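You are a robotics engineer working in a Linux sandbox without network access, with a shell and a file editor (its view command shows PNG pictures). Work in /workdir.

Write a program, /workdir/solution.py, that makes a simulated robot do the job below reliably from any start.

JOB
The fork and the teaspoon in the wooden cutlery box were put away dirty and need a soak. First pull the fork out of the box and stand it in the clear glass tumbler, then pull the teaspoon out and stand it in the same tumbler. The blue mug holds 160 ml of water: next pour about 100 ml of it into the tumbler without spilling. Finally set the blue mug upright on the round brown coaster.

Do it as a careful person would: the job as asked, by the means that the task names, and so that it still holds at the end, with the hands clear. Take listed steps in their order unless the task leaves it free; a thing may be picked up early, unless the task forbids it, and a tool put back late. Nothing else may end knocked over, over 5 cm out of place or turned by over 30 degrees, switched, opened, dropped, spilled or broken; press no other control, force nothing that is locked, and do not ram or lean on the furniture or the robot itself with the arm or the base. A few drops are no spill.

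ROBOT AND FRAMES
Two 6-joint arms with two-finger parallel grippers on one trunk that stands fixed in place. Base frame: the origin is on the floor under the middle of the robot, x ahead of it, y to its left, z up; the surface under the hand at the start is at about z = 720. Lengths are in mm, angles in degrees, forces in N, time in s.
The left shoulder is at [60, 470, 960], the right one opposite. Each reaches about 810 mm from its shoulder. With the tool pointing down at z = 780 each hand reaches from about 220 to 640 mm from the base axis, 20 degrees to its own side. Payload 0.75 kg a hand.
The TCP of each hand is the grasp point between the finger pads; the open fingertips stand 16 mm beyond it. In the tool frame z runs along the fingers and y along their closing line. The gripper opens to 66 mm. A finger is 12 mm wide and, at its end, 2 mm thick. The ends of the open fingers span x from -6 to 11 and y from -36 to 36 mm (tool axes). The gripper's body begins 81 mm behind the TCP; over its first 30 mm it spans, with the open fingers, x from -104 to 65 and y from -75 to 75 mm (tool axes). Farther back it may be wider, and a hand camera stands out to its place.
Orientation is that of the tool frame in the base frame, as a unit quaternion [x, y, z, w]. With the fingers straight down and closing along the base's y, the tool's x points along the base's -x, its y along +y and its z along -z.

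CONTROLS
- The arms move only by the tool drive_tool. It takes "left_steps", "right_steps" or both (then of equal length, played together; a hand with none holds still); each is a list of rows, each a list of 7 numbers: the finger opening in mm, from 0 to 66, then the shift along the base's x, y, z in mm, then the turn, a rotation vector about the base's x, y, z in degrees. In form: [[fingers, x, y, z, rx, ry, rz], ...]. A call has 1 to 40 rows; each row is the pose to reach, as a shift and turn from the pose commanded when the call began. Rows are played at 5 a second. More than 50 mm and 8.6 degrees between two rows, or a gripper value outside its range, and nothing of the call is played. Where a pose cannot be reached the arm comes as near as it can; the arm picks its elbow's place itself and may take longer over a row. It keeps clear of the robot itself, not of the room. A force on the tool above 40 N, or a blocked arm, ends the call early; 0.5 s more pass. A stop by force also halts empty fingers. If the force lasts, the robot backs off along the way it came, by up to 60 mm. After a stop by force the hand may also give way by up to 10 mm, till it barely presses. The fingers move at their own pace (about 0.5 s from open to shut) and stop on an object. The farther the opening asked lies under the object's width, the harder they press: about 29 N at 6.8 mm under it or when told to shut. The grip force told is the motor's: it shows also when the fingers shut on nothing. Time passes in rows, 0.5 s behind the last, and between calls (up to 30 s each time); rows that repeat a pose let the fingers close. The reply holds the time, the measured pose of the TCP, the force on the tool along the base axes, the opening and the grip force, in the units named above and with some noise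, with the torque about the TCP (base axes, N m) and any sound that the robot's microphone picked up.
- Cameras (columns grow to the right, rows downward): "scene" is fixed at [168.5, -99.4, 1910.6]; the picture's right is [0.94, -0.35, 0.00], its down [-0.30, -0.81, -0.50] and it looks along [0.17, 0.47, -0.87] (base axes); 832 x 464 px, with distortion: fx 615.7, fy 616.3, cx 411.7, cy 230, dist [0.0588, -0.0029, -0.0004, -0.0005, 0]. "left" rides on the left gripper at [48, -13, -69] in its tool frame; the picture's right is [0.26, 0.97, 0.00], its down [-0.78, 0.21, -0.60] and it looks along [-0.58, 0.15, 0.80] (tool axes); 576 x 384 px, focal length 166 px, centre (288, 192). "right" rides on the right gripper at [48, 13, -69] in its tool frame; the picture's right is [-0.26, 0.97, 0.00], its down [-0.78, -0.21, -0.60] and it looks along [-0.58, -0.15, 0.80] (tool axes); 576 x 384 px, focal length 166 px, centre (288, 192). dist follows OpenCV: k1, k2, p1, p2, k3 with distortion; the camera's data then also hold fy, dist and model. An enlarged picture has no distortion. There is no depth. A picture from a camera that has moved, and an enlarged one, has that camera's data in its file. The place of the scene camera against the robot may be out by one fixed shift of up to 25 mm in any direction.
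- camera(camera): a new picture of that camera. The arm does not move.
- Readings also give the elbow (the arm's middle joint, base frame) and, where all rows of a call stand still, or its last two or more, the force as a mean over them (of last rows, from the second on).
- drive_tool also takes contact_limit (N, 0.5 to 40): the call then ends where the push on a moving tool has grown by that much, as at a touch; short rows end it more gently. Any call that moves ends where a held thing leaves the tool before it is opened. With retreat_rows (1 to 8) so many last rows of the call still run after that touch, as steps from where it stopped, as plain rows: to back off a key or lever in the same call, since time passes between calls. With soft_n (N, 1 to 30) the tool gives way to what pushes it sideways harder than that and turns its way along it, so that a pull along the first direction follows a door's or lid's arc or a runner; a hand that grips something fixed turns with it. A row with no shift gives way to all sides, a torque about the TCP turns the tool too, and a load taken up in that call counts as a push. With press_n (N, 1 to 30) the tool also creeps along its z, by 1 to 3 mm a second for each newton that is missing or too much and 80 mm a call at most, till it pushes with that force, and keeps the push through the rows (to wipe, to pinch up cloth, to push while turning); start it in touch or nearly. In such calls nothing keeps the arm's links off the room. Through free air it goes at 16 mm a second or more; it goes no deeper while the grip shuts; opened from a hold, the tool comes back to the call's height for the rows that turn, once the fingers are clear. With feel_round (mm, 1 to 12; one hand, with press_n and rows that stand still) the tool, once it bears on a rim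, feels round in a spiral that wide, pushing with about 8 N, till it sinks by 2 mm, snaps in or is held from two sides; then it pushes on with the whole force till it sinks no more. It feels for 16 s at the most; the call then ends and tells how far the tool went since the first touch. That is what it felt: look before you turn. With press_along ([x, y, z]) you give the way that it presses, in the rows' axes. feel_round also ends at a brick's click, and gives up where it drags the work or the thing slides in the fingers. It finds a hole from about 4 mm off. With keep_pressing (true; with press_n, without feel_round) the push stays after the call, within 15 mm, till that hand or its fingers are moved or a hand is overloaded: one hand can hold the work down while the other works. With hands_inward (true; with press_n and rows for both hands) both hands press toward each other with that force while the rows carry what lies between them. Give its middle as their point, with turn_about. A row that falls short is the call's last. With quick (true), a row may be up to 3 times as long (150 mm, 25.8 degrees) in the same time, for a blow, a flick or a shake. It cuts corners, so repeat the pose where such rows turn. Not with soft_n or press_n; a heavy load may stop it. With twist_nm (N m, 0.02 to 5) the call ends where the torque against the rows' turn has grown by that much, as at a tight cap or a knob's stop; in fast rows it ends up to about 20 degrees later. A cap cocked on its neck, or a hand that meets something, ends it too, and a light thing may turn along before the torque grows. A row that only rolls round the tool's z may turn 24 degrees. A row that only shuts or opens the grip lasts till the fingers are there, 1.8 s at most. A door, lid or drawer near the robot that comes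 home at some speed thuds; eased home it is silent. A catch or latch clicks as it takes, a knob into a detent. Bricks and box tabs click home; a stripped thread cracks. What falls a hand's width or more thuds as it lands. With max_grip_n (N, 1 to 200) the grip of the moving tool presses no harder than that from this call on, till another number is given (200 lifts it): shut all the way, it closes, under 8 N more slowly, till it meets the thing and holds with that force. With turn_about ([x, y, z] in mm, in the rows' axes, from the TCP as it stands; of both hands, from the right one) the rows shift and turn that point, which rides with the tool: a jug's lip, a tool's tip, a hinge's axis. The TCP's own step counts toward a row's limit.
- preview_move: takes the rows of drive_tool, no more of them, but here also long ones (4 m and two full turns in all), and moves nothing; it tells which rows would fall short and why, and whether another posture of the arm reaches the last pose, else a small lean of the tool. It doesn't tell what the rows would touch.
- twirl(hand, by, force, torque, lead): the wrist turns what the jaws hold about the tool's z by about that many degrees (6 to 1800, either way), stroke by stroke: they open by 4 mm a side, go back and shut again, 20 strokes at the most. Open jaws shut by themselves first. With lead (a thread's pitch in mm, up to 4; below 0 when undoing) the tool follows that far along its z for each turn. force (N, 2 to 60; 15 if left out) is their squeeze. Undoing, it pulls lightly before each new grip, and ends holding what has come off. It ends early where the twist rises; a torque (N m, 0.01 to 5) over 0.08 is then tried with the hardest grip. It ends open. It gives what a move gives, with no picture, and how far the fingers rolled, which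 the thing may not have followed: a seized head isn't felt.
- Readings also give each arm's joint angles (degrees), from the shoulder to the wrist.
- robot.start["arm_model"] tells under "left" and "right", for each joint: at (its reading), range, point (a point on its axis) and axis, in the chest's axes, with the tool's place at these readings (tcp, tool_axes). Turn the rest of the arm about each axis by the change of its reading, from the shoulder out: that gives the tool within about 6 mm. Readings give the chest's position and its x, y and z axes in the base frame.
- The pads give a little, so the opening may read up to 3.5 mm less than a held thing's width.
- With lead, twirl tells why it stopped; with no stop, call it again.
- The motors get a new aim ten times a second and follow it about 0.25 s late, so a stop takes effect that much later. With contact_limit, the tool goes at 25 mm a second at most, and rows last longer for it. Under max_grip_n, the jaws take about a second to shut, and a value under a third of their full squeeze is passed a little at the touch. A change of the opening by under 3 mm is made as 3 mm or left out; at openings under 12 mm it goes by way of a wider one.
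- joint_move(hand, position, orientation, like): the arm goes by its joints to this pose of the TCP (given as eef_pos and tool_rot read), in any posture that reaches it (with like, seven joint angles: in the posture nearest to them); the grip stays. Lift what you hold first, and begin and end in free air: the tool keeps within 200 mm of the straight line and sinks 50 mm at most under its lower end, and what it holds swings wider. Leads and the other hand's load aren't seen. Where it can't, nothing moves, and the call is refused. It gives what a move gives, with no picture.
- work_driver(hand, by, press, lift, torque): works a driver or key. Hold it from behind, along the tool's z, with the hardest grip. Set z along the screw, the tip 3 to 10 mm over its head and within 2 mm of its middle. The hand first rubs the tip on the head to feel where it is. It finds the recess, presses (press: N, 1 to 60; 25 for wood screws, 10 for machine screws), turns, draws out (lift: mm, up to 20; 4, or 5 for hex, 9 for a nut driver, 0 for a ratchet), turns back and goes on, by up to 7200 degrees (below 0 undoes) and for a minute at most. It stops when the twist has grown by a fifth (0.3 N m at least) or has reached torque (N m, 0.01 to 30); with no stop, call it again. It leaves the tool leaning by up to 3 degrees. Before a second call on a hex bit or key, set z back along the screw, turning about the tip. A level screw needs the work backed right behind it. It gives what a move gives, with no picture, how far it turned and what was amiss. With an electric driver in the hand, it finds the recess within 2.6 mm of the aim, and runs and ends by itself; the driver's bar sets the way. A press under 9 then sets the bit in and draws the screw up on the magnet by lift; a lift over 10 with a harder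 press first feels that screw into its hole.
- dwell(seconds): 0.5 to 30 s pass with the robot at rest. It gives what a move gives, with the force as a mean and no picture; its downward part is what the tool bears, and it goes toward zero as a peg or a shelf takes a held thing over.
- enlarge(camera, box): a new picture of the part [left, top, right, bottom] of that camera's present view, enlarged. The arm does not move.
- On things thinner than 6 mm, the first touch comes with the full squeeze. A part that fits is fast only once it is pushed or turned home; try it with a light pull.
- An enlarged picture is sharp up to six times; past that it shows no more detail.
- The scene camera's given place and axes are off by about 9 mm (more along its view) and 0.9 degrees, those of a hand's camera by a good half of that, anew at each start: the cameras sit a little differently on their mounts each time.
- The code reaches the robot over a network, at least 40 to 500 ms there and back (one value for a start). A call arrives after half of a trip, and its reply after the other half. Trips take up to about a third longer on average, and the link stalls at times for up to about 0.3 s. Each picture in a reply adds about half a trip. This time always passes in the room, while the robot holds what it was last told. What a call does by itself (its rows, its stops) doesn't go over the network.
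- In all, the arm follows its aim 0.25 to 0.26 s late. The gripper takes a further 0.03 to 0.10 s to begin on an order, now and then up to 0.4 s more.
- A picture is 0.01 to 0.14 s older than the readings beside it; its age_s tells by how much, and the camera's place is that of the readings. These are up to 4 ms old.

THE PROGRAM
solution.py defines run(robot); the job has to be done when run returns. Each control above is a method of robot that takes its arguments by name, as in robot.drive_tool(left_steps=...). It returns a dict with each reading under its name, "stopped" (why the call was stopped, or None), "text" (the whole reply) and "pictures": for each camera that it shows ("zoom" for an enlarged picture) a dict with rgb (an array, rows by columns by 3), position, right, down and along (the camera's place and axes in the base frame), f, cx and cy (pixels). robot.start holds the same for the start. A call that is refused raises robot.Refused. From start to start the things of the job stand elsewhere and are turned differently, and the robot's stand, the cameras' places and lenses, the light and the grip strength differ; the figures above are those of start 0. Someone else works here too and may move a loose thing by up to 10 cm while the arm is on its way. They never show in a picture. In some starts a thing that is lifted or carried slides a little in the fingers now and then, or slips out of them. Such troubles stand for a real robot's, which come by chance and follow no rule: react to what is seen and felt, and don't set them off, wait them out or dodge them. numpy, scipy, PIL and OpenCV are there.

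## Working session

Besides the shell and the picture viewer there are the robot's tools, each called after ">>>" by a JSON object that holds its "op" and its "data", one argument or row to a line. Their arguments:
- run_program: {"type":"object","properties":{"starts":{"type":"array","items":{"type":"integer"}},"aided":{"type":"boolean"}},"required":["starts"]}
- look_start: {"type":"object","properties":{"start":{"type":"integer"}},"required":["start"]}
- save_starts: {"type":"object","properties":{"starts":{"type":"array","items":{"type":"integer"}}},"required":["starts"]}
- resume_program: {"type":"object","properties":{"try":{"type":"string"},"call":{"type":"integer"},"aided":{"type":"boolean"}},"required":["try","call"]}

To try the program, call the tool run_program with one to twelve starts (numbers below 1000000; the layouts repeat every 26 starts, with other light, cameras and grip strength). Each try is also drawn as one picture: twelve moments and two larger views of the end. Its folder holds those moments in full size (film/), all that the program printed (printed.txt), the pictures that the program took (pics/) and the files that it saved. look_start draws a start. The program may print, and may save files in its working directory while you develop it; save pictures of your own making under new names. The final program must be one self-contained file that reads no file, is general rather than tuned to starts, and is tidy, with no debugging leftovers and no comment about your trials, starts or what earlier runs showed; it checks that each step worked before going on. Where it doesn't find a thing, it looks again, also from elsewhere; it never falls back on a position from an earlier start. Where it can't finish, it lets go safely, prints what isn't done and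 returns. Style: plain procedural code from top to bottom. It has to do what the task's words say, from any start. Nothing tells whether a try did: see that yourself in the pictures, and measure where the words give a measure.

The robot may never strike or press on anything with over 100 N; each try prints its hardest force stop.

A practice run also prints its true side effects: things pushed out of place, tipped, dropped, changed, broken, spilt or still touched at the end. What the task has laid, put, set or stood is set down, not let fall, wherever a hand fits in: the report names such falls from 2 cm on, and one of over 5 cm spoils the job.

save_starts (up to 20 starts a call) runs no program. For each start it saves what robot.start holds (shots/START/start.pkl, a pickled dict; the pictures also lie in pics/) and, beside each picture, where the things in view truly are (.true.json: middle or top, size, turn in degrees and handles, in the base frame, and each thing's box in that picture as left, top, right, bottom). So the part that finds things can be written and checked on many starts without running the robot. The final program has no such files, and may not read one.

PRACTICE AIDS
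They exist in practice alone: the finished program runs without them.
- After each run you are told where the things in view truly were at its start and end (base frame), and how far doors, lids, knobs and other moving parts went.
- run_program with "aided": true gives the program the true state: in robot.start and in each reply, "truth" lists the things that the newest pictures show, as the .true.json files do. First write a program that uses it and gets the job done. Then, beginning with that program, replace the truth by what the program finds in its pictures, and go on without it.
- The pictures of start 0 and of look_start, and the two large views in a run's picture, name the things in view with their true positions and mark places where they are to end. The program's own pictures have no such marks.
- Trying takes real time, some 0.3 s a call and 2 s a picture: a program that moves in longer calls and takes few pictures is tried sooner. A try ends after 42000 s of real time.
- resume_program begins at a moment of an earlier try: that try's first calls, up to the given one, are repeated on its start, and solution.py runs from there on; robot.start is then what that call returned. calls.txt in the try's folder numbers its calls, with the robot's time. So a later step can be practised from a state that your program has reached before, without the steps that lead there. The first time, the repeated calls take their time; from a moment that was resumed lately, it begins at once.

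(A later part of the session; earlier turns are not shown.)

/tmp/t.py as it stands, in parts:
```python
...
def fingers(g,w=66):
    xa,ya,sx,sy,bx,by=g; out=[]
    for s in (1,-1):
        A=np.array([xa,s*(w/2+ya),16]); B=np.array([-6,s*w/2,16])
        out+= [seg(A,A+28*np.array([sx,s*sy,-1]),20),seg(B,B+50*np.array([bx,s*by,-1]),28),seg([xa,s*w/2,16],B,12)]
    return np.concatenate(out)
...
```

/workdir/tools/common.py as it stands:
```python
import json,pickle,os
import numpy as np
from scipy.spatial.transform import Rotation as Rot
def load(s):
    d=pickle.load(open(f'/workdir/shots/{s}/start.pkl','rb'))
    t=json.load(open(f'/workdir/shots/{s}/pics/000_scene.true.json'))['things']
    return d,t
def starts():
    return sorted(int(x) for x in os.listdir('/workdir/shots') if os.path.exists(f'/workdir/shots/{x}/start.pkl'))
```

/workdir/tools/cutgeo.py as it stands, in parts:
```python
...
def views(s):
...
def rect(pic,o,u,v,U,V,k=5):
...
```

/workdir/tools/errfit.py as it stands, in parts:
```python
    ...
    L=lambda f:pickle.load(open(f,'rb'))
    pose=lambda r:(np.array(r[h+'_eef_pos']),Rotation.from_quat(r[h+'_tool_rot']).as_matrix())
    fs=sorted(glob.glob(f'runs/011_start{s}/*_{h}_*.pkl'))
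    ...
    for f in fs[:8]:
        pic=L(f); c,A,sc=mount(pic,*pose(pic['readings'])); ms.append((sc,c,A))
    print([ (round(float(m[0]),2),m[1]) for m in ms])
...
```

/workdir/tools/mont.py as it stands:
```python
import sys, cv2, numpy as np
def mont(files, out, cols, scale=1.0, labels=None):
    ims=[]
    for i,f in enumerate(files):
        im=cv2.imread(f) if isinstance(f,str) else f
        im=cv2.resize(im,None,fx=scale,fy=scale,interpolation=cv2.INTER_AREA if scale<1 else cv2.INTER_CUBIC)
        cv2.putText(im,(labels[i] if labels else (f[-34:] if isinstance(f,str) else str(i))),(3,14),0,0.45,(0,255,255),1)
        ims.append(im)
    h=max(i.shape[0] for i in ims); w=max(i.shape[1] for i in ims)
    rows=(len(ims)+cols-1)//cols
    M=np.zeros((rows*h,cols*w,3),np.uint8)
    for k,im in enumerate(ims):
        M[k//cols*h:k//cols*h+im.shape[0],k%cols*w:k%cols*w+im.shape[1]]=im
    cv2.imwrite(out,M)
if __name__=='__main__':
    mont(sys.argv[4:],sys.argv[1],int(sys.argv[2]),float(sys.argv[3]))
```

```bash
cd /workdir; cat > v/t1.py <<'E'
import sys; sys.path.insert(0,'tools')
from cutgeo import *
V={p['name']:p for s in (7,14,20) for p in views(s)}
ims=[];lab=[]
for n in ['start7/13_ri','start7/23_ri','tart20/35_ri','tart14/29_ri']:
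    ims.append(rect(V[n],(-24,0,0),(0,1,0),(0,0,1),(10,110),(70,175),4.5)); lab.append(n+' fork side')
c,s=np.cos(np.radians(51)),np.sin(np.radians(51))
for n in ['start7/35_ri','tart20/33_ri','tart20/39_ri','tart14/35_ri']:
    ims.append(rect(V[n],(-24,37,97),(1,0,0),(0,c,s),(-30,70),(-25,90),4.1)); lab.append(n+' fork flat')
mont(ims,'v/a.png',4,1,lab)
E
python3 v/t1.py
```

```text
(no output)
```

View /workdir/v/a.png

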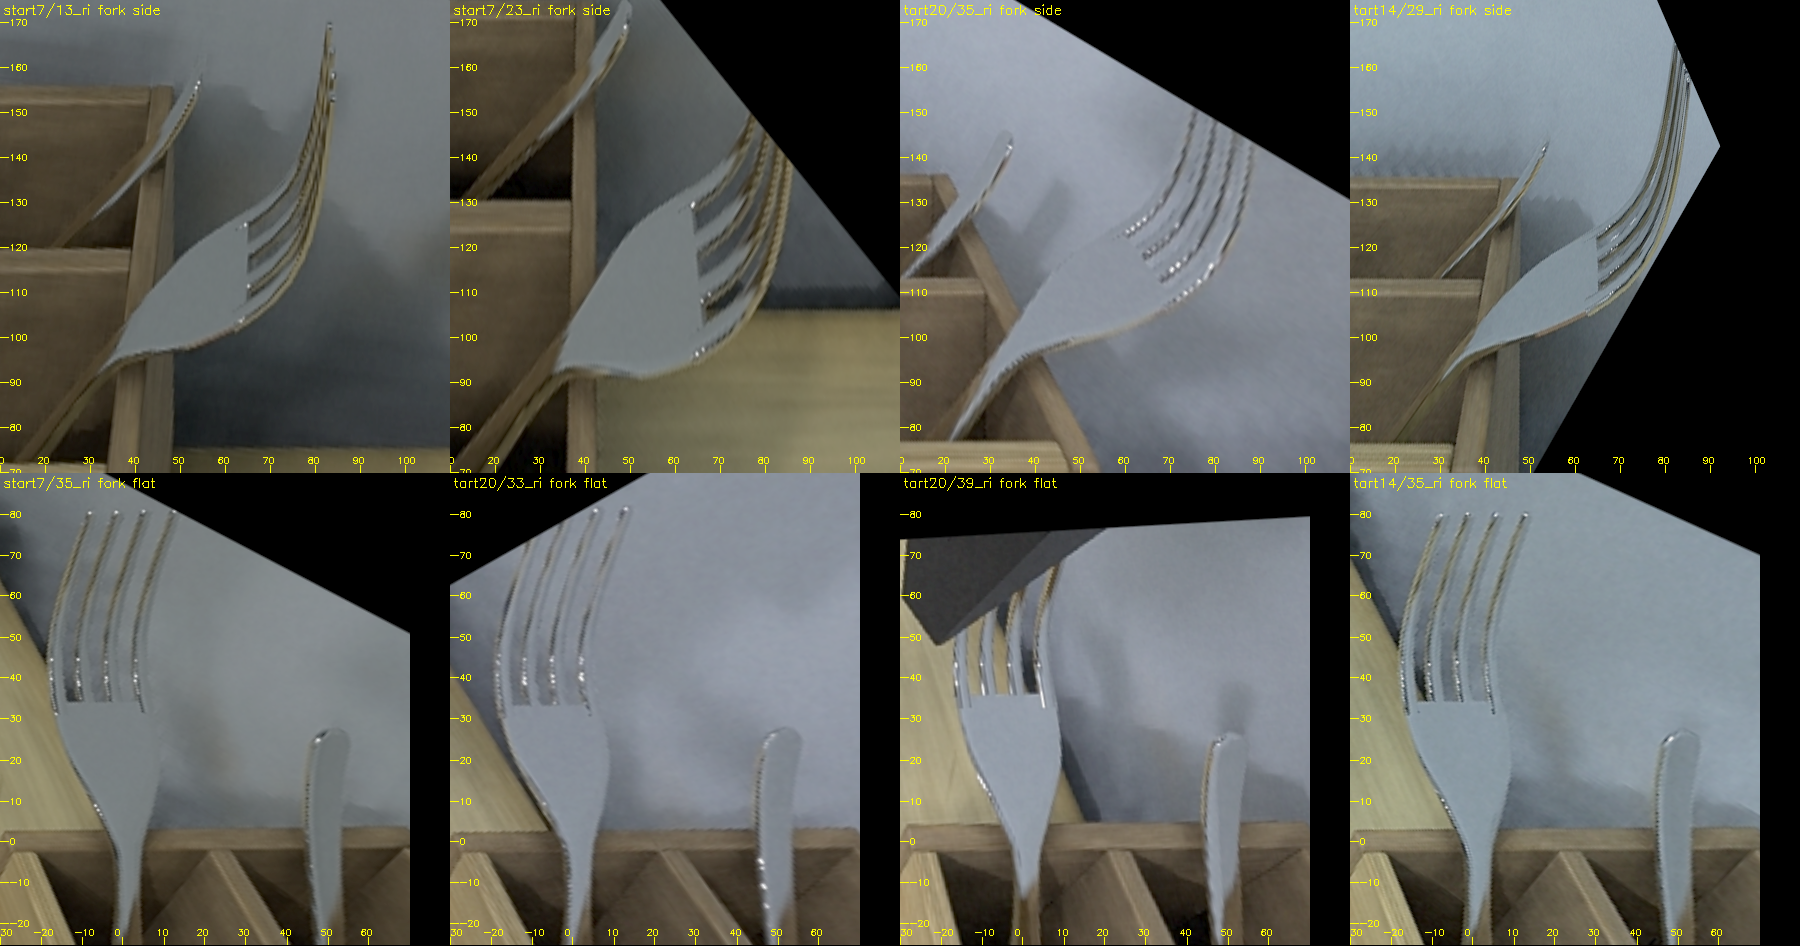

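```bash
cd /workdir; cat > tools/lay.py <<'E'
import sys; sys.path.insert(0,'/workdir/tools')
from common import *
def layout(s):
    t=json.load(open(f'/workdir/shots/{s}/pics/000_scene.true.json'))['things']
    for c in('left','right'):
        t+=[x for x in json.load(open(f'/workdir/shots/{s}/pics/000_{c}.true.json'))['things'] if not any(x['name']==y['name'] and x['centre']==y['centre'] for y in t)]
    return things(t)
def things(t):
    L={}
    for x in sorted(t,key=lambda x:-x['centre'][1]):
        n=x['name']; c=np.array(x['centre'][:2])
        if n=='mug':
            if 'mug' in L: L['white']=L['mug']
            d=np.array([np.cos(np.radians(x['yaw'])),np.sin(np.radians(x['yaw']))]); L['mug']=(*(c-19*d),x['yaw'])
        elif n=='kettle lid': d=c-x['pivot'][:2]; L['kettle']=(*c,np.degrees(np.arctan2(-d[1],-d[0])))
        elif n not in('lid','kettle','sugar bowl lid'): L[n]=(*c,x.get('yaw',0))
    return L
if __name__=='__main__':
    d,t=load(7); print(set(x['name'] for s in starts() for x in load(s)[1]))
    for s in range(26):
        if s in(13,23): continue
        L=layout(s); print(s,' '.join('%s(%d,%d%s)'%(k[:4],*L[k][:2],',%d'%L[k][2] if k in('mug','kettle','white') else '') for k in('fork','tumbler','mug','coaster','kettle','coffee jar','white','sugar bowl','water bottle') if k in L))
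E
python3 tools/lay.py
```

```text
{'kettle lid', 'grey frame glass', 'tea tin', 'kettle', 'cutlery box', 'kettle switch', 'lid', 'coaster', 'fork', 'silver pickup picture', 'black pickup picture', 'sugar bowl', 'mug', 'tumbler', 'large picture frame', 'coffee jar', 'purple brochure page', 'kettle base', 'water bottle', 'sugar bowl lid', 'spotted backing board', 'teaspoon'}
0 fork(621,496) tumb(307,390) mug(261,606,57) coas(447,511) kett(416,215,-145)
1 fork(577,-63) tumb(265,-172) mug(312,123,-154) coas(451,-13) kett(346,-415,-150) coff(432,234) whit(282,365,-90) suga(577,193) wate(462,374)
2 fork(588,-307) tumb(276,-310) mug(349,-91,-180) coas(459,-224) kett(339,-493,-156) coff(470,2) whit(332,145,-95) suga(611,-52) wate(513,138)
3 fork(623,-145) tumb(276,-129) mug(352,106,-93) coas(416,-98) kett(390,-317,-151) coff(481,153) whit(333,286,-91) suga(626,111) wate(513,293)
4 fork(584,-274) tumb(260,-237) mug(252,7,-73) coas(425,-271) kett(336,-489,-154) whit(323,174,-95) wate(503,170)
5 fork(602,-111) tumb(303,-107) mug(276,132,-164) coas(413,-36) kett(396,-364,-144) coff(427,169) whit(265,283,-84) wate(443,311)
6 fork(565,-181) tumb(332,-227) mug(283,-66,100) coas(400,-64) kett(357,-411,-144) coff(390,99) whit(227,213,-84) wate(405,241)
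7 fork(609,-193) tumb(295,-243) mug(303,19,111) coas(485,-207) kett(398,-456,-146) coff(441,91) whit(281,210,-86) suga(589,63) wate(460,233)
8 fork(572,-134) tumb(451,-161) mug(268,11,-66) coas(429,-10) kett(311,-450,-153) coff(454,174) whit(316,318,-95) suga(594,121) wate(496,311)
9 fork(569,-257) tumb(241,-202) mug(241,-6,-87) coas(405,-92) kett(325,-455,-153) coff(443,48) whit(302,188,-94) suga(585,-1) wate(482,186)
10 fork(607,-203) tumb(317,-188) mug(320,10,105) coas(493,-166) kett(402,-451,-144) coff(431,76) whit(267,190,-84) suga(579,52) wate(445,219)
11 fork(525,-279) tumb(216,-238) mug(262,-13,-125) coas(406,-230) kett(478,-728,63) whit(276,177,-96) wate(457,167)
12 fork(586,-267) tumb(328,-230) mug(270,-37,-98) coas(430,-89) kett(352,-411,-151) coff(448,33) whit(301,166,-91) suga(592,-11) wate(481,172)
14 fork(584,-160) tumb(326,-133) mug(249,95,-111) coas(472,-159) kett(361,-400,-149) coff(428,132) whit(273,257,-88) suga(574,97) wate(453,273)
15 fork(592,-247) tumb(265,-221) mug(251,-58,-96) coas(403,-97) kett(379,-431,-144) coff(417,33) whit(255,148,-84) suga(565,8) wate(433,176)
16 fork(582,-214) tumb(270,-119) mug(260,18,21) coas(428,-67) kett(358,-427,-149) coff(428,78) whit(274,204,-88) suga(575,42) wate(455,219)
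17 fork(586,-173) tumb(234,-227) mug(301,47,-177) coas(459,-63) kett(350,-432,-152) coff(448,126) whit(301,260,-91) wate(481,265)
18 fork(569,-249) tumb(223,-219) mug(291,-26,-20) coas(440,-241) kett(329,-429,-153) coff(438,54) whit(294,192,-93) suga(581,7) wate(475,192)
19 fork(563,-269) tumb(272,-227) mug(229,-52,-15) coas(440,-171) kett(317,-430,-154) coff(443,39) whit(304,181,-95) suga(584,-13) wate(485,176)
20 fork(589,-177) tumb(414,-244) mug(271,-7,-74) coas(447,-37) kett(349,-439,-152) coff(454,124) whit(308,260,-92) suga(598,79) wate(489,263)
21 fork(588,-177) tumb(239,-173) mug(264,42,112) coas(455,-148) kett(377,-379,-144) coff(412,103) whit(249,217,-84) wate(427,246)
22 fork(608,-230) tumb(323,-204) mug(277,36,-78) coas(489,-240) kett(378,-416,-150) coff(462,66) whit(311,197,-90) suga(607,27) wate(491,206)
24 fork(609,-156) tumb(339,-121) mug(267,132,-86) coas(479,24) coff(463,140) whit(313,272,-90) suga(608,100) wate(494,280)
25 fork(571,-155) tumb(432,-152) mug(318,-92,105) coas(430,-45) kett(352,-396,-148) coff(411,134) whit(255,257,-87) suga(558,101) wate(435,275)
```

```bash
cd /workdir; mkdir -p src; cat > src/a_arm.py <<'E'
import cv2
import numpy as np
from scipy.spatial.transform import Rotation

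X, Y, Z = np.eye(3)
TABLE = 720.0
SIDE = {"left": 1, "right": -1}

# Arm: link lengths, the bend of the upper arm, and the joint ranges that plans may use.
UPPER, FORE, HAND, BEND = 305.9, 300.0, 199.7, 11.31
LOWEST = np.array([-170, -95, 20, -168, 14, -168])
HIGHEST = np.array([170, 66, 165, 168, 120, 168])
TOOL_AXES = np.array([[0.0, 0, 1], [0, 1, 0], [-1, 0, 0]])
LAG = np.array([0.3, 1.1, 0.55, 0.4, 0.5, 0.45])
OPEN = 66

rig = {}


# ---------------------------------------------------------------- geometry

def turn(vectors):
    """Rotation matrices of rotation vectors in degrees."""
    vectors = np.asarray(vectors, float)
    matrices = Rotation.from_rotvec(np.radians(vectors.reshape(-1, 3))).as_matrix()
    return matrices.reshape(vectors.shape[:-1] + (3, 3))


def turn_vector(matrices):
    vectors = Rotation.from_matrix(matrices.reshape(-1, 3, 3)).as_rotvec()
    return np.degrees(vectors).reshape(matrices.shape[:-1])


def spin(axis, degrees):
    return turn(np.multiply.outer(degrees, axis))


def back(R):
    return np.swapaxes(R, -1, -2)


def rotated(R, v):
    return (R @ np.asarray(v, float)[..., None])[..., 0]


def size(v):
    return np.linalg.norm(v, axis=-1)


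def unit(v):
    return v / size(v)[..., None]


def wrapped(degrees):
    return (degrees + 180) % 360 - 180


def bearing(v):
    return np.degrees(np.arctan2(v[..., 1], v[..., 0]))


def pose(p, R=np.eye(3)):
    """4 x 4 poses from positions and rotations."""
    p = np.asarray(p, float)
    T = np.zeros(np.broadcast_shapes(p.shape[:-1], R.shape[:-2]) + (4, 4))
    T[..., :3, :3], T[..., :3, 3], T[..., 3, 3] = R, p, 1
    return T


def place(T):
    return T[..., :3, 3]


def axes(T):
    return T[..., :3, :3]


def undo(T):
    return pose(-rotated(back(axes(T)), place(T)), back(axes(T)))


def shifted(T, by):
    return pose(place(T) + by, axes(T))


def placed(T, points):
    """The points (any shape) of a thing, for each of the poses T."""
    flat = points.reshape(-1, 3) @ back(axes(T)) + place(T)[..., None, :]
    return flat.reshape(T.shape[:-2] + points.shape)


def between(a, b, count):
    """Poses on the straight way from a to b, both included, along a new last-but-two axis."""
    s = np.linspace(0, 1, count)[:, None]
    sweep = turn(turn_vector(axes(b) @ back(axes(a)))[..., None, :] * s)
    return pose(place(a)[..., None, :] * (1 - s) + place(b)[..., None, :] * s, sweep @ axes(a)[..., None, :, :])


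# ---------------------------------------------------------------- the arm

def shoulder():
    return np.array([60.0, 470.0 * SIDE[rig["hand"]], 960.0])


def forward(q):
    """Tool pose and elbow place for the six joint angles."""
    yaw = spin(Z, q[..., 0])
    elbow = shoulder() + (yaw @ spin(Y, q[..., 1] + BEND))[..., 2] * UPPER
    forearm = yaw @ spin(Y, q[..., 1] + q[..., 2] - 90)
    R = forearm @ spin(X, q[..., 3]) @ spin(Y, q[..., 4]) @ spin(X, q[..., 5]) @ TOOL_AXES
    return pose(elbow + forearm[..., 0] * FORE + R[..., 2] * HAND, R), elbow


def inverse(T):
    """Joint angles for tool poses, elbow up. Out of reach, the elbow comes out straight."""
    wrist = place(T) - axes(T)[..., 2] * HAND - shoulder()
    reach = np.clip(size(wrist), 50, UPPER + FORE - 0.01)
    rise = np.degrees(np.arccos((UPPER**2 + reach**2 - FORE**2) / (2 * UPPER * reach)))
    fold = np.degrees(np.arccos((UPPER**2 + FORE**2 - reach**2) / (2 * UPPER * FORE)))
    q1 = bearing(wrist)
    q2 = np.degrees(np.arctan2(size(wrist[..., :2]), wrist[..., 2])) - rise - BEND
    q3 = 180 - fold + BEND
    M = back(spin(Z, q1) @ spin(Y, q2 + q3 - 90)) @ axes(T) @ TOOL_AXES.T
    rest = np.degrees([np.arctan2(M[..., 1, 0], -M[..., 2, 0]), np.arccos(np.clip(M[..., 0, 0], -1, 1)),
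                       np.arctan2(M[..., 0, 1], M[..., 0, 2])])
    return np.stack([q1, q2, q3, *rest], -1)


def reading(name):
    return rig["readings"][rig["hand"] + "_" + name]


def read_pose():
    return pose(reading("eef_pos"), Rotation.from_quat(reading("tool_rot")).as_matrix())


def true_pose(q, errors):
    """Where the tool really is at the read joint angles q, given the arm's errors."""
    return shifted(forward(q + errors[..., :6])[0], errors[..., 6:7] * Z)


def joints_for(T):
    """The joint readings at which the tool really stands at T."""
    return inverse(shifted(T, -rig["errors"][6] * Z)) - rig["errors"][:6]


def joints():
    return inverse(read_pose())


def tool():
    return true_pose(joints(), rig["errors"])


def drive(rows, **options):
    reply = rig["robot"].drive_tool(**{rig["hand"] + "_steps": np.array(rows, float).tolist()}, **options)
    rig["readings"] = reply
    return reply["stopped"]


def follow(path, speed=120.0, spin_rate=30.0):
    """Play a path of joint angles smoothly, leading each joint by its friction lag. Returns why it stopped."""
    path = np.vstack([joints(), path])
    T = forward(path)[0]
    swing = size(turn_vector(axes(T[1:]) @ back(axes(T[:-1]))))
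    clock = np.r_[0, np.cumsum(np.maximum(size(np.diff(place(T), axis=0)) / speed, swing / spin_rate))]
    count = int(np.ceil(1.3 * 5 * clock[-1] + 1e-6))
    s = np.arange(count + 1) / count
    moments = (0.4 * s + 0.6 * s * s * (3 - 2 * s)) * clock[-1]
    steps = np.stack([np.interp(moments, clock, column) for column in path.T], 1)
    aims, lead = [], rig["aim"] - path[0]
    for q, change in zip(steps[1:], np.diff(steps, axis=0)):
        lead = np.clip(lead + np.clip(8 * change, -1.0, 1.0), np.minimum(lead, -LAG), np.maximum(lead, LAG))
        aims.append(q + lead)
    aims.append(aims[-1])
    for first in range(0, len(aims), 40):
        part = np.array(aims[first:first + 40])
        start, ends = forward(rig["aim"])[0], forward(part)[0]
        stopped = drive(np.c_[np.full(len(part), rig["opening"]), place(ends) - place(start),
                              turn_vector(axes(ends) @ axes(start).T)])
        rig["aim"] = joints() if stopped else part[-1]
        if stopped:
            return stopped
    return None


def take_hand(hand):
    rig.update(hand=hand, opening=OPEN, errors=np.zeros(13),
               doubt=np.diag(np.array([0.05, 0.6, 0.6, 1.5, 2.2, 2.0, 5.0, 0.3, 0.3, 0.3, 0.7, 0.5, 1.0])**2))
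    rig["aim"] = joints()
E
cat > v/exp1.py <<'E'
import sys,pickle; sys.path.insert(0,'/workdir/src')
from a_arm import *
def run(robot):
    rig.update(robot=robot,readings=robot.start); take_hand('right')
    rng=np.random.default_rng(1); log=[(rig['aim'],joints(),joints(),reading('force'),reading('ft_torque'))]
    def go(q,**kw):
        q0=joints(); st=follow(np.linspace(q0,q,12)[1:],**kw)
        log.append((rig['aim'],joints(),q,reading('force'),reading('ft_torque')))
        if st: print(st)
    for k in range(30):
        while True:
            q=rng.uniform([0,-25,45,-70,30,-100],[65,35,110,70,100,100]); T,e=forward(q)
            if 1030<T[2,3]<1200 and 200<T[0,3]<470: break
        go(q)
        d=rng.normal(size=3); d*=rng.uniform(5,50)/size(d)
        q=inverse(shifted(T,d)); go(q,speed=40); go(q)
    pickle.dump(log,open('log.pkl','wb'))
E
cp v/exp1.py solution.py
```

```text
(no output)
```

>>> {"op": "run_program", "data": {
  "starts": [3,9]
}}

```text
start 3: the program crashed; ended at 18 s after 9 calls; force stops 0; side effects: none; picture: runs/012_start3/film.png
truly, at the start (base frame, mm): fork middle [623.0, -145.0, 804.0], turned 89.0 degrees; tumbler middle [276.0, -129.0, 766.0], turned 14.0 degrees; teaspoon middle [670.0, -159.0, 784.0], turned -92.0 degrees; mug middle [352.0, 88.0, 767.0], turned -93.0 degrees; coaster middle [416.0, -98.0, 723.0], turned -16.0 degrees; kettle lid middle [390.0, -317.0, 935.0], turned to -0.0 degrees (shut 0.0, open 82.0); lid middle [481.0, 153.0, 873.0], turned -81.0 degrees; kettle middle [366.0, -329.0, 835.0], turned -151.0 degrees; coffee jar middle [481.0, 153.0, 801.0], turned -81.0 degrees; lid middle [513.0, 293.0, 930.0], turned -91.0 degrees; kettle switch middle [300.0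, -366.0, 757.0], turned to -0.0 degrees (shut 0.0, open 14.0); kettle base middle [392.0, -314.0, 730.0], turned -91.0 degrees; mug middle [333.0, 268.0, 767.0], turned -91.0 degrees; water bottle middle [513.0, 293.0, 826.0], turned -91.0 degrees; sugar bowl lid middle [626.0, 111.0, 796.0], turned -71.0 degrees; sugar bowl middle [626.0, 111.0, 752.0], turned -71.0 degrees
truly, at the end (base frame, mm): fork middle [623.0, -145.0, 804.0], turned 89.0 degrees; tumbler middle [276.0, -129.0, 766.0], turned 14.0 degrees; teaspoon middle [670.0, -159.0, 784.0], turned -92.0 degrees; mug middle [352.0, 88.0, 767.0], turned -93.0 degrees; coaster middle [416.0, -98.0, 723.0], turned -16.0 degrees; kettle lid middle [390.0, -317.0, 935.0], turned to -0.0 degrees (shut 0.0, open 82.0); kettle middle [366.0, -329.0, 835.0], turned -151.0 degrees; lid middle [481.0, 153.0, 873.0], turned -81.0 degrees; kettle base middle [392.0, -314.0, 730.0], turned -91.0 degrees; coffee jar middle [481.0, 153.0, 801.0], turned -81.0 degrees; lid middle [513.0, 293.0, 930.0], turned -91.0 degrees; mug middle [333.0, 268.0, 767.0], turned -91.0 degrees; water bottle middle [513.0, 293.0, 826.0], turned -91.0 degrees; sugar bowl lid middle [626.0, 111.0, 796.0], turned -71.0 degrees; cutlery box middle [645.0, -169.0, 767.0], turned -91.0 degrees; sugar bowl middle [626.0, 111.0, 752.0], turned -71.0 degrees
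truly, parts that move: kettle lid turns from 0 (shut) to 82 (open) degrees: -0 at the start, -0 to -0 on the way, -0 at the end; kettle switch turns from 0 (shut) to 14 (open) degrees: -0 at the start, -0 to -0 on the way, -0 at the end
Traceback (most recent call last):
  File "solution.py", line 16, in run
    q=inverse(shifted(T,d)); go(q,speed=40); go(q)
                             ~~^^^^^^^^^^^^
  File "solution.py", line 7, in go
    q0=joints(); st=follow(np.linspace(q0,q,12)[1:],**kw)
                    ~~~~~~^^^^^^^^^^^^^^^^^^^^^^^^^^^^^^^
  File "/workdir/src/a_arm.py", line 179, in follow
    stopped = drive(np.c_[np.full(len(part), rig["opening"]), place(ends) - place(start),
  File "/workdir/src/a_arm.py", line 156, in drive
    reply = rig["robot"].drive_tool(**{rig["hand"] + "_steps": np.array(rows, float).tolist()}, **options)
Refused: row 29 steps farther than a row can; nothing moved

start 9: the program crashed; ended at 29 s after 17 calls; force stops 0; side effects: none; picture: runs/012_start9/film.png
truly, at the start (base frame, mm): fork middle [569.0, -257.0, 804.0], turned 86.0 degrees; tumbler middle [241.0, -202.0, 766.0], turned 38.0 degrees; teaspoon middle [615.0, -274.0, 784.0], turned -95.0 degrees; mug middle [242.0, -25.0, 767.0], turned -87.0 degrees; coaster middle [405.0, -92.0, 723.0], turned 108.0 degrees; lid middle [443.0, 48.0, 873.0], turned -84.0 degrees; kettle lid middle [325.0, -455.0, 935.0], turned to -0.0 degrees (shut 0.0, open 82.0); coffee jar middle [443.0, 48.0, 801.0], turned -84.0 degrees; mug middle [301.0, 170.0, 767.0], turned -94.0 degrees; water bottle middle [482.0, 186.0, 826.0], turned -94.0 degrees; kettle middle [301.0, -466.0, 835.0], turned -154.0 degrees; sugar bowl lid middle [585.0, -1.0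, 796.0], turned -74.0 degrees; sugar bowl middle [585.0, -1.0, 752.0], turned -74.0 degrees; lid middle [606.0, 158.0, 827.0], turned -89.0 degrees; tea tin middle [606.0, 158.0, 776.0], turned -89.0 degrees; kettle base middle [328.0, -453.0, 730.0], turned -94.0 degrees
truly, at the end (base frame, mm): fork middle [569.0, -257.0, 804.0], turned 86.0 degrees; tumbler middle [241.0, -202.0, 766.0], turned 38.0 degrees; teaspoon middle [615.0, -274.0, 784.0], turned -95.0 degrees; mug middle [242.0, -25.0, 767.0], turned -87.0 degrees; coaster middle [405.0, -92.0, 723.0], turned 108.0 degrees; lid middle [443.0, 48.0, 873.0], turned -84.0 degrees; kettle lid middle [325.0, -455.0, 935.0], turned to -0.0 degrees (shut 0.0, open 82.0); coffee jar middle [443.0, 48.0, 801.0], turned -84.0 degrees; mug middle [301.0, 170.0, 767.0], turned -94.0 degrees; kettle middle [301.0, -466.0, 835.0], turned -154.0 degrees; water bottle middle [482.0, 186.0, 826.0], turned -94.0 degrees; cutlery box middle [591.0, -282.0, 767.0], turned -94.0 degrees; kettle base middle [328.0, -453.0, 730.0], turned -94.0 degrees; sugar bowl lid middle [585.0, -1.0, 796.0], turned -74.0 degrees; sugar bowl middle [585.0, -1.0, 752.0], turned -74.0 degrees; lid middle [606.0, 158.0, 827.0], turned -89.0 degrees
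truly, parts that move: kettle lid turns from 0 (shut) to 82 (open) degrees: -0 at the start, -0 to -0 on the way, -0 at the end
Traceback (most recent call last):
  File "solution.py", line 16, in run
    q=inverse(shifted(T,d)); go(q,speed=40); go(q)
                                             ~~^^^
  File "solution.py", line 7, in go
    q0=joints(); st=follow(np.linspace(q0,q,12)[1:],**kw)
                    ~~~~~~^^^^^^^^^^^^^^^^^^^^^^^^^^^^^^^
  File "/workdir/src/a_arm.py", line 179, in follow
    stopped = drive(np.c_[np.full(len(part), rig["opening"]), place(ends) - place(start),
  File "/workdir/src/a_arm.py", line 156, in drive
    reply = rig["robot"].drive_tool(**{rig["hand"] + "_steps": np.array(rows, float).tolist()}, **options)
Refused: row 27 steps farther than a row can; nothing moved
```

```bash
cd /workdir; cat runs/012_start3/calls.txt; cat > v/t2.py <<'E'
import sys; sys.path.insert(0,'src')
from a_arm import *
np.set_printoptions(precision=1,suppress=True,linewidth=200)
rig['hand']='right'
rng=np.random.default_rng(1)
for k in range(6):
    while True:
        q=rng.uniform([0,-25,45,-70,30,-100],[65,35,110,70,100,100]); T,e=forward(q)
        if 1030<T[2,3]<1200 and 200<T[0,3]<470: break
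    d=rng.normal(size=3); d*=rng.uniform(5,50)/size(d)
    print(q,inverse(T)-q,inverse(shifted(T,d)),place(T))
E
python3 v/t2.py
```

```text
1 4.8 s drive_tool
2 5.7 s drive_tool
3 6.5 s drive_tool
4 8.6 s drive_tool
5 9.6 s drive_tool
6 12.1 s drive_tool
7 17.1 s drive_tool
8 17.8 s drive_tool
[ 62.5  18.5  80.2 -31.2  41.2  94. ] [-0. -0.  0. -0. -0.  0.] [ 64.7  25.3  73.1 -32.8  42.6  96.5] [ 388.3   13.  1046.3]
[33.2 20.2 54.6 44.7 77.8 57.4] [ 0. -0.  0. -0. -0. -0.] [34.2 19.4 56.5 44.5 76.4 57.3] [ 425.1  -66.8 1176.8]
[ 42.9 -10.3  95.  -40.4  88.2 -87.5] [-0. -0.  0.  0. -0.  0.] [ 39.3  -9.9  94.6 -39.9  85.9 -90.2] [ 385.8 -343.6 1142.8]
[ 32.9  22.1  64.2  37.6  66.8 -70.2] [ 0. -0.  0.  0. -0. -0.] [ 37.6  19.1  71.9  37.1  60.2 -69.3] [ 465.8  -74.1 1094.8]
[ 25.7  31.5  58.1  68.4  83.1 -28. ] [ 0. -0. -0. -0.  0.  0.] [ 25.5  26.   63.9  68.4  83.1 -28.5] [ 459.7  -73.  1114.1]
[36.5 -1.7 96.5 14.7 90.3 46.5] [ 0. -0.  0. -0. -0.  0.] [38.5 -3.  99.5 14.9 88.  47.9] [ 297.3 -231.  1044.5]
```

```bash
cd /workdir; cat > tools/rec.py <<'E'
"dev wrapper: records every call and reply; replays them offline"
import pickle, types, numpy as np, time
np.set_printoptions(precision=1,suppress=True,linewidth=200)
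def notes(r): return [l for l in r.get('text','').split('\n') if l and not l.startswith(('left_','right_','chest','time','left joints','right joints','picture','Picture'))]
class Rec:
    def __init__(s,robot):
        s.robot=robot; s.start=robot.start; s.Refused=robot.Refused; s.f=open('tape.pkl','wb'); pickle.dump(robot.start,s.f); s.n=0
    def __getattr__(s,name):
        def call(**kw):
            try: r=getattr(s.robot,name)(**kw)
            except s.Refused as e:
                pickle.dump((name,kw,str(e)),s.f); s.f.flush(); raise
            s.n+=1; pickle.dump((name,kw,r),s.f); s.f.flush()
            if name=='drive_tool' and notes(r): print('   [%d t=%.0f]'%(s.n,r['time_s']),notes(r))
            return r
        return call
def tape(d):
    f=open(d+'/tape.pkl','rb'); out=[]
    while True:
        try: out.append(pickle.load(f))
        except Exception: return out
class Play:
    class Refused(Exception): pass
    def __init__(s,d):
        s.t=tape(d); s.start=s.t[0]; s.n=0
    def __getattr__(s,name):
        def call(**kw):
            s.n+=1; n,k,r=s.t[s.n]
            if n!=name: raise SystemExit('diverged at %d: %s vs %s'%(s.n,name,n))
            if isinstance(r,str): raise s.Refused(r)
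            return r
        return call
E
sed -i 's#^def run(robot):#sys.path.insert(0,"/workdir/tools"); from rec import *\ndef run(robot):\n    robot=Rec(robot)#; s#        if st: print(st)#        print(q,joints()-q,place(tool())-place(forward(q)[0]),st)#' v/exp1.py; cp v/exp1.py solution.py
```

```text
(no output)
```

>>> {"op": "run_program", "data": {
  "starts": [3]
}}

```text
start 3: the program crashed; ended at 18 s after 9 calls; force stops 0; side effects: none; picture: runs/013_start3/film.png
truly, at the start (base frame, mm): fork middle [623.0, -145.0, 804.0], turned 89.0 degrees; tumbler middle [276.0, -129.0, 766.0], turned 14.0 degrees; teaspoon middle [670.0, -159.0, 784.0], turned -92.0 degrees; mug middle [352.0, 88.0, 767.0], turned -93.0 degrees; coaster middle [416.0, -98.0, 723.0], turned -16.0 degrees; kettle lid middle [390.0, -317.0, 935.0], turned to -0.0 degrees (shut 0.0, open 82.0); lid middle [481.0, 153.0, 873.0], turned -81.0 degrees; kettle middle [366.0, -329.0, 835.0], turned -151.0 degrees; coffee jar middle [481.0, 153.0, 801.0], turned -81.0 degrees; lid middle [513.0, 293.0, 930.0], turned -91.0 degrees; kettle switch middle [300.0, -366.0, 757.0], turned to -0.0 degrees (shut 0.0, open 14.0); kettle base middle [392.0, -314.0, 730.0], turned -91.0 degrees; mug middle [333.0, 268.0, 767.0], turned -91.0 degrees; water bottle middle [513.0, 293.0, 826.0], turned -91.0 degrees; sugar bowl lid middle [626.0, 111.0, 796.0], turned -71.0 degrees; sugar bowl middle [626.0, 111.0, 752.0], turned -71.0 degrees
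truly, at the end (base frame, mm): fork middle [623.0, -145.0, 804.0], turned 89.0 degrees; tumbler middle [276.0, -129.0, 766.0], turned 14.0 degrees; teaspoon middle [670.0, -159.0, 784.0], turned -92.0 degrees; mug middle [352.0, 88.0, 767.0], turned -93.0 degrees; coaster middle [416.0, -98.0, 723.0], turned -16.0 degrees; kettle lid middle [390.0, -317.0, 935.0], turned to -0.0 degrees (shut 0.0, open 82.0); kettle middle [366.0, -329.0, 835.0], turned -151.0 degrees; lid middle [481.0, 153.0, 873.0], turned -81.0 degrees; kettle base middle [392.0, -314.0, 730.0], turned -91.0 degrees; coffee jar middle [481.0, 153.0, 801.0], turned -81.0 degrees; lid middle [513.0, 293.0, 930.0], turned -91.0 degrees; mug middle [333.0, 268.0, 767.0], turned -91.0 degrees; water bottle middle [513.0, 293.0, 826.0], turned -91.0 degrees; sugar bowl lid middle [626.0, 111.0, 796.0], turned -71.0 degrees; sugar bowl middle [626.0, 111.0, 752.0], turned -71.0 degrees; lid middle [638.0, 271.0, 827.0], turned -86.0 degrees
truly, parts that move: kettle lid turns from 0 (shut) to 82 (open) degrees: -0 at the start, -0 to -0 on the way, -0 at the end; kettle switch turns from 0 (shut) to 14 (open) degrees: -0 at the start, -0 to -0 on the way, -0 at the end
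far as the arm can: row 1 (row 1: the arm would meet the other arm; short by 14.0 mm and 1.0 degrees)']
[ 64.7  25.3  73.1 -32.8  42.6  96.5] [-7.4 -7.2  7.5  1.3  1.9 -5.6] [ 42.8 -78.3  13.5] None
   [4 t=8] ['right hand out of reach, approached as far as the arm can: row 8 (row 8: the arm is stretched; short by 9.0 mm and 3.0 degrees)']
[33.2 20.2 54.6 44.7 77.8 57.4] [  4.8  29.6 -42.3 -39.8  23.8   8.5] [  88.   -27.2 -119.9] None
   [5 t=9] ['right hand out of reach, approached as far as the arm can: row 2 (row 2: the arm is stretched; short by 9.0 mm and 1.0 degrees)']
[34.2 19.4 56.5 44.5 76.4 57.3] [  2.8  31.3 -43.  -38.3  24.3   8.7] [ 100.6  -35.  -131.4] None
[34.2 19.4 56.5 44.5 76.4 57.3] [-17.9   0.4  18.8 -13.7   3.9  18.6] [  68.7 -178.  -149.3] None
   [7 t=17] ['right hand out of reach, approached as far as the arm can: row 22 (row 22: joint 6 at its end (1 is at the shoulder); short by 8.0 mm and 4.0 degrees)']
   [8 t=18] ['right hand out of reach, approached as far as the arm can: row 1 (row 1: joint 6 at its end (1 is at the shoulder); short by 6.0 mm and 2.0 degrees)']
[ 42.9 -10.3  95.  -40.4  88.2 -87.5] [ 31.   18.6  66.3 -93.4  -5.2 263.1] [-106.4  118.7 -189. ] None
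Traceback (most recent call last):
  File "solution.py", line 18, in run
    q=inverse(shifted(T,d)); go(q,speed=40); go(q)
                             ~~^^^^^^^^^^^^
  File "solution.py", line 9, in go
    q0=joints(); st=follow(np.linspace(q0,q,12)[1:],**kw)
                    ~~~~~~^^^^^^^^^^^^^^^^^^^^^^^^^^^^^^^
  File "/workdir/src/a_arm.py", line 179, in follow
    stopped = drive(np.c_[np.full(len(part), rig["opening"]), place(ends) - place(start),
  File "/workdir/src/a_arm.py", line 156, in drive
    reply = rig["robot"].drive_tool(**{rig["hand"] + "_steps": np.array(rows, float).tolist()}, **options)
  File "/workdir/tools/rec.py", line 10, in call
    try: r=getattr(s.robot,name)(**kw)
           ~~~~~~~~~~~~~~~~~~~~~^^^^^^
Refused: row 29 steps farther than a row can; nothing moved
```

```bash
cd /workdir; python3 -c "
import sys; sys.path.insert(0,'tools')
from common import *
from rec import *
for s in starts()[:14]:
    d,t=load(s); print(s,d['left_eef_pos'],d['left_joint angles'],d['right_eef_pos'],d['right_joint angles'])
t=tape('runs/013_start3')
print([k for k in t[1][2]]); print(t[2][2]['text'])
"
```

```text
0 [355.8, 469.2, 1115.4] [0.2, -10.9, 0.0, 91.4, 0.0, 100.1, 0.3] [395.5, -469.6, 1035.8] [0.1, -3.9, 0.0, 99.2, 0.0, 85.3, 0.0]
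1 [346.9, 71.4, 1016.6] [54.3, 28.4, 0.0, 57.7, 0.0, 94.9, 54.2] [371.4, -192.4, 1018.1] [41.6, 11.9, 0.0, 82.6, 0.2, 86.1, 41.5]
2 [289.2, -21.6, 1015.9] [65.0, 47.6, 0.0, 23.4, 0.0, 109.9, 64.9] [304.0, -363.7, 1081.9] [23.5, -17.2, 0.0, 103.8, 0.0, 93.9, 23.4]
3 [350.4, 51.0, 1016.1] [55.3, 33.5, 0.0, 49.0, 0.0, 98.3, 55.2] [438.9, -378.4, 1054.4] [13.7, 6.3, 0.0, 83.2, -0.1, 91.3, 13.5]
4 [395.9, 471.4, 1044.2] [-0.2, -4.1, 0.0, 97.8, 0.0, 86.8, -0.2] [337.6, -400.5, 1046.9] [14.1, -13.3, 0.0, 106.9, -0.1, 87.1, 14.0]
5 [280.6, 74.7, 1048.7] [60.8, 19.5, 0.0, 65.6, 0.1, 95.7, 60.7] [318.8, -154.1, 1063.4] [50.7, 10.1, 0.0, 76.4, 0.0, 94.1, 50.5]
6 [288.6, 28.6, 1067.8] [62.6, 33.1, 0.0, 39.6, 0.1, 108.1, 62.5] [375.4, -332.6, 1050.3] [23.5, -2.4, 0.0, 94.7, 0.1, 88.4, 23.4]
7 [353.7, 15.9, 1015.8] [57.1, 46.3, 0.0, 26.0, 0.0, 108.6, 57.0] [348.5, -329.6, 1074.1] [26.0, -6.8, 0.0, 95.1, -0.1, 92.4, 26.0]
8 [351.3, 44.2, 1015.5] [55.6, 35.7, 0.0, 45.5, 0.0, 99.9, 55.6] [319.5, -270.9, 1130.3] [37.6, -4.4, 0.0, 81.6, -0.1, 103.4, 37.5]
9 [289.8, -3.1, 1016.7] [64.1, 38.9, 0.0, 39.4, 0.0, 102.4, 63.9] [336.9, -319.0, 1149.4] [28.5, -5.8, 0.0, 79.4, 0.2, 106.9, 28.5]
10 [290.0, 6.9, 1015.9] [63.6, 35.8, 0.0, 45.2, 0.1, 99.9, 63.5] [387.1, -390.0, 1086.1] [13.7, -3.7, 0.0, 89.5, 0.0, 95.0, 13.7]
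11 [188.2, 470.2, 914.1] [-0.2, -52.1, 0.0, 157.8, 0.1, 62.9, -0.2] [185.3, -469.9, 910.8] [-0.2, -52.1, 0.0, 158.4, 0.1, 63.0, -0.2]
12 [289.3, -19.9, 1014.7] [64.9, 46.4, 0.0, 26.0, 0.1, 108.6, 64.8] [339.8, -361.5, 1053.0] [21.1, -11.0, 0.0, 103.5, 0.1, 87.8, 21.0]
14 [345.6, 78.3, 1016.5] [53.9, 26.8, 0.0, 60.3, 0.0, 93.9, 53.8] [326.2, -262.0, 1096.9] [38.0, -3.3, 0.0, 86.8, 0.0, 97.2, 37.9]
['stopped', 'text', 'time_s', 'left_eef_pos', 'left_tool_rot', 'left_force', 'left_ft_torque', 'left_grip_width', 'left_finger_force', 'left_joint angles', 'left_elbow', 'right_eef_pos', 'right_tool_rot', 'right_force', 'right_ft_torque', 'right_grip_width', 'right_finger_force', 'right_joint angles', 'right_elbow', 'right hand out of reach, approached as far as the arm can', "right joints allow a turn about the tool's z of", 'chest position', 'chest axes', 'pictures']
time_s: 5.5
left_eef_pos: [352.4, 54.5, 1016.2]
left_tool_rot: [0.002, 1.0, 0.011, -0.005]
left_force: [-5.0, 10.6, -2.7]
left_ft_torque: [-1.42, -0.89, -0.09]
left_grip_width: 65.9
left_finger_force: 0.1
left_joint angles: [55.0, 33.5, 0.0, 49.0, -0.3, 98.8, 54.7]
left_elbow: [183.9, 293.9, 1177.1]
right_eef_pos: [429.1, -29.9, 1041.3]
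right_tool_rot: [0.146, 0.91, 0.226, 0.315]
right_force: [2.6, -19.3, 1.5]
right_ft_torque: [0.59, 0.63, 0.57]
right_grip_width: 65.9
right_finger_force: 0.1
right_joint angles: [57.4, 18.3, 0.0, 80.3, -31.4, 44.7, 90.9]
right_elbow: [141.0, -342.9, 1225.8]
right hand out of reach, approached as far as the arm can: row 1 (row 1: the arm would meet the other arm; short by 3.0 mm and 0.0 degrees)
right joints allow a turn about the tool's z of: [10.0, 0.0]
chest position: [0.0, -0.1, 960.0]
chest axes: [[1.0, 0.0, 0.0], [0.0, 1.0, 0.0], [0.0, 0.0, 1.0]]
```

```bash
cd /workdir
python3 - <<'E'
s=open('/workdir/src/a_arm.py').read()
s=s.replace('''    return reply["stopped"]
''','''    return reply["stopped"] or ("out of reach" if "out of reach" in reply["text"] else None)
''')
s+='''

def facing(heading, pitch=0.0, roll=0.0):
    """Tool axes: pitched up from straight down toward the heading, then rolled about the fingers."""
    return spin(Z, heading) @ spin(Y, 90 - np.asarray(pitch)) @ TOOL_AXES @ spin(Z, roll)


def park():
    """Rise clear of the table, then swing the arm out to its own side."""
    here = tool()
    raised = joints_for(between(here, shifted(here, max(0, 1060 - here[2, 3]) * Z), 8))
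    follow(np.vstack([raised, np.linspace(raised[-1], [0, -25, 100, 0, 100, 0], 12)]), 170)
'''
open('/workdir/src/a_arm.py','w').write(s)
s=open('/workdir/v/exp1.py').read()
s=s.replace("take_hand('right')","take_hand('left'); park(); take_hand('right'); park()").replace("        print(q,joints()-q,place(tool())-place(forward(q)[0]),st)\n","        if st: print(st)\n")
open('/workdir/v/exp1.py','w').write(s)
E
cp v/exp1.py solution.py
```

```text
(no output)
```

>>> {"op": "run_program", "data": {
  "starts": [3,11]
}}

```text
start 3: the program ran to its end; ended at 250 s after 93 calls; force stops 0; side effects: none; picture: runs/014_start3/film.png
truly, at the start (base frame, mm): fork middle [623.0, -145.0, 804.0], turned 89.0 degrees; tumbler middle [276.0, -129.0, 766.0], turned 14.0 degrees; teaspoon middle [670.0, -159.0, 784.0], turned -92.0 degrees; mug middle [352.0, 88.0, 767.0], turned -93.0 degrees; coaster middle [416.0, -98.0, 723.0], turned -16.0 degrees; kettle lid middle [390.0, -317.0, 935.0], turned to -0.0 degrees (shut 0.0, open 82.0); lid middle [481.0, 153.0, 873.0], turned -81.0 degrees; kettle middle [366.0, -329.0, 835.0], turned -151.0 degrees; coffee jar middle [481.0, 153.0, 801.0], turned -81.0 degrees; lid middle [513.0, 293.0, 930.0], turned -91.0 degrees; kettle switch middle [300.0, -366.0, 757.0], turned to -0.0 degrees (shut 0.0, open 14.0); kettle base middle [392.0, -314.0, 730.0], turned -91.0 degrees; mug middle [333.0, 268.0, 767.0], turned -91.0 degrees; water bottle middle [513.0, 293.0, 826.0], turned -91.0 degrees; sugar bowl lid middle [626.0, 111.0, 796.0], turned -71.0 degrees; sugar bowl middle [626.0, 111.0, 752.0], turned -71.0 degrees
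truly, at the end (base frame, mm): fork middle [623.0, -145.0, 804.0], turned 89.0 degrees; tumbler middle [276.0, -129.0, 766.0], turned 14.0 degrees; teaspoon middle [670.0, -159.0, 784.0], turned -92.0 degrees; mug middle [352.0, 88.0, 767.0], turned -93.0 degrees; coaster middle [416.0, -98.0, 723.0], turned -16.0 degrees; lid middle [481.0, 153.0, 873.0], turned -81.0 degrees; coffee jar middle [481.0, 153.0, 801.0], turned -81.0 degrees; lid middle [513.0, 293.0, 930.0], turned -91.0 degrees; mug middle [333.0, 268.0, 767.0], turned -91.0 degrees; water bottle middle [513.0, 293.0, 826.0], turned -91.0 degrees; kettle lid middle [390.0, -317.0, 935.0], turned to -0.0 degrees (shut 0.0, open 82.0); sugar bowl lid middle [626.0, 111.0, 796.0], turned -71.0 degrees; sugar bowl middle [626.0, 111.0, 752.0], turned -71.0 degrees
truly, parts that move: kettle lid turns from 0 (shut) to 82 (open) degrees: -0 at the start, -0 to -0 on the way, -0 at the end; kettle switch turns from 0 (shut) to 14 (open) degrees: -0 at the start, -0 to -0 on the way, -0 at the end

start 11: the program ran to its end; ended at 291 s after 93 calls; force stops 0; side effects: none; picture: runs/014_start11/film.png
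truly, at the start (base frame, mm): fork middle [525.0, -279.0, 804.0], turned 84.0 degrees; tumbler middle [216.0, -238.0, 766.0], turned 104.0 degrees; teaspoon middle [570.0, -297.0, 784.0], turned -98.0 degrees; mug middle [252.0, -29.0, 767.0], turned -125.0 degrees; coaster middle [406.0, -230.0, 723.0], turned 82.0 degrees; kettle base middle [277.0, -446.0, 730.0], turned -96.0 degrees; mug middle [275.0, 159.0, 767.0], turned -96.0 degrees; kettle switch middle [527.0, -550.0, 784.0], turned to -0.0 degrees (shut 0.0, open 14.0); kettle middle [495.0, -651.0, 806.0], turned 64.0 degrees; kettle lid middle [478.0, -728.0, 874.0], turned to -0.0 degrees (shut 0.0, open 82.0); lid middle [457.0, 167.0, 930.0], turned -96.0 degrees; water bottle middle [457.0, 167.0, 826.0], turned -96.0 degrees; cutlery box middle [545.0, -305.0, 767.0], turned -96.0 degrees
truly, at the end (base frame, mm): fork middle [525.0, -279.0, 804.0], turned 84.0 degrees; tumbler middle [216.0, -238.0, 766.0], turned 104.0 degrees; teaspoon middle [570.0, -297.0, 784.0], turned -98.0 degrees; mug middle [252.0, -29.0, 767.0], turned -125.0 degrees; coaster middle [406.0, -230.0, 723.0], turned 82.0 degrees; lid middle [412.0, 32.0, 873.0], turned -86.0 degrees; lid middle [457.0, 167.0, 930.0], turned -96.0 degrees; coffee jar middle [412.0, 32.0, 801.0], turned -86.0 degrees; mug middle [275.0, 159.0, 767.0], turned -96.0 degrees; water bottle middle [457.0, 167.0, 826.0], turned -96.0 degrees; lid middle [579.0, 134.0, 827.0], turned -91.0 degrees; sugar bowl lid middle [552.0, -24.0, 796.0], turned -76.0 degrees; tea tin middle [579.0, 134.0, 776.0], turned -91.0 degrees; sugar bowl middle [552.0, -24.0, 752.0], turned -76.0 degrees
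truly, parts that move: kettle switch turns from 0 (shut) to 14 (open) degrees: -0 at the start, -0 to -0 on the way, -0 at the end; kettle lid turns from 0 (shut) to 82 (open) degrees: -0 at the start, -0 to -0 on the way, -0 at the end
```

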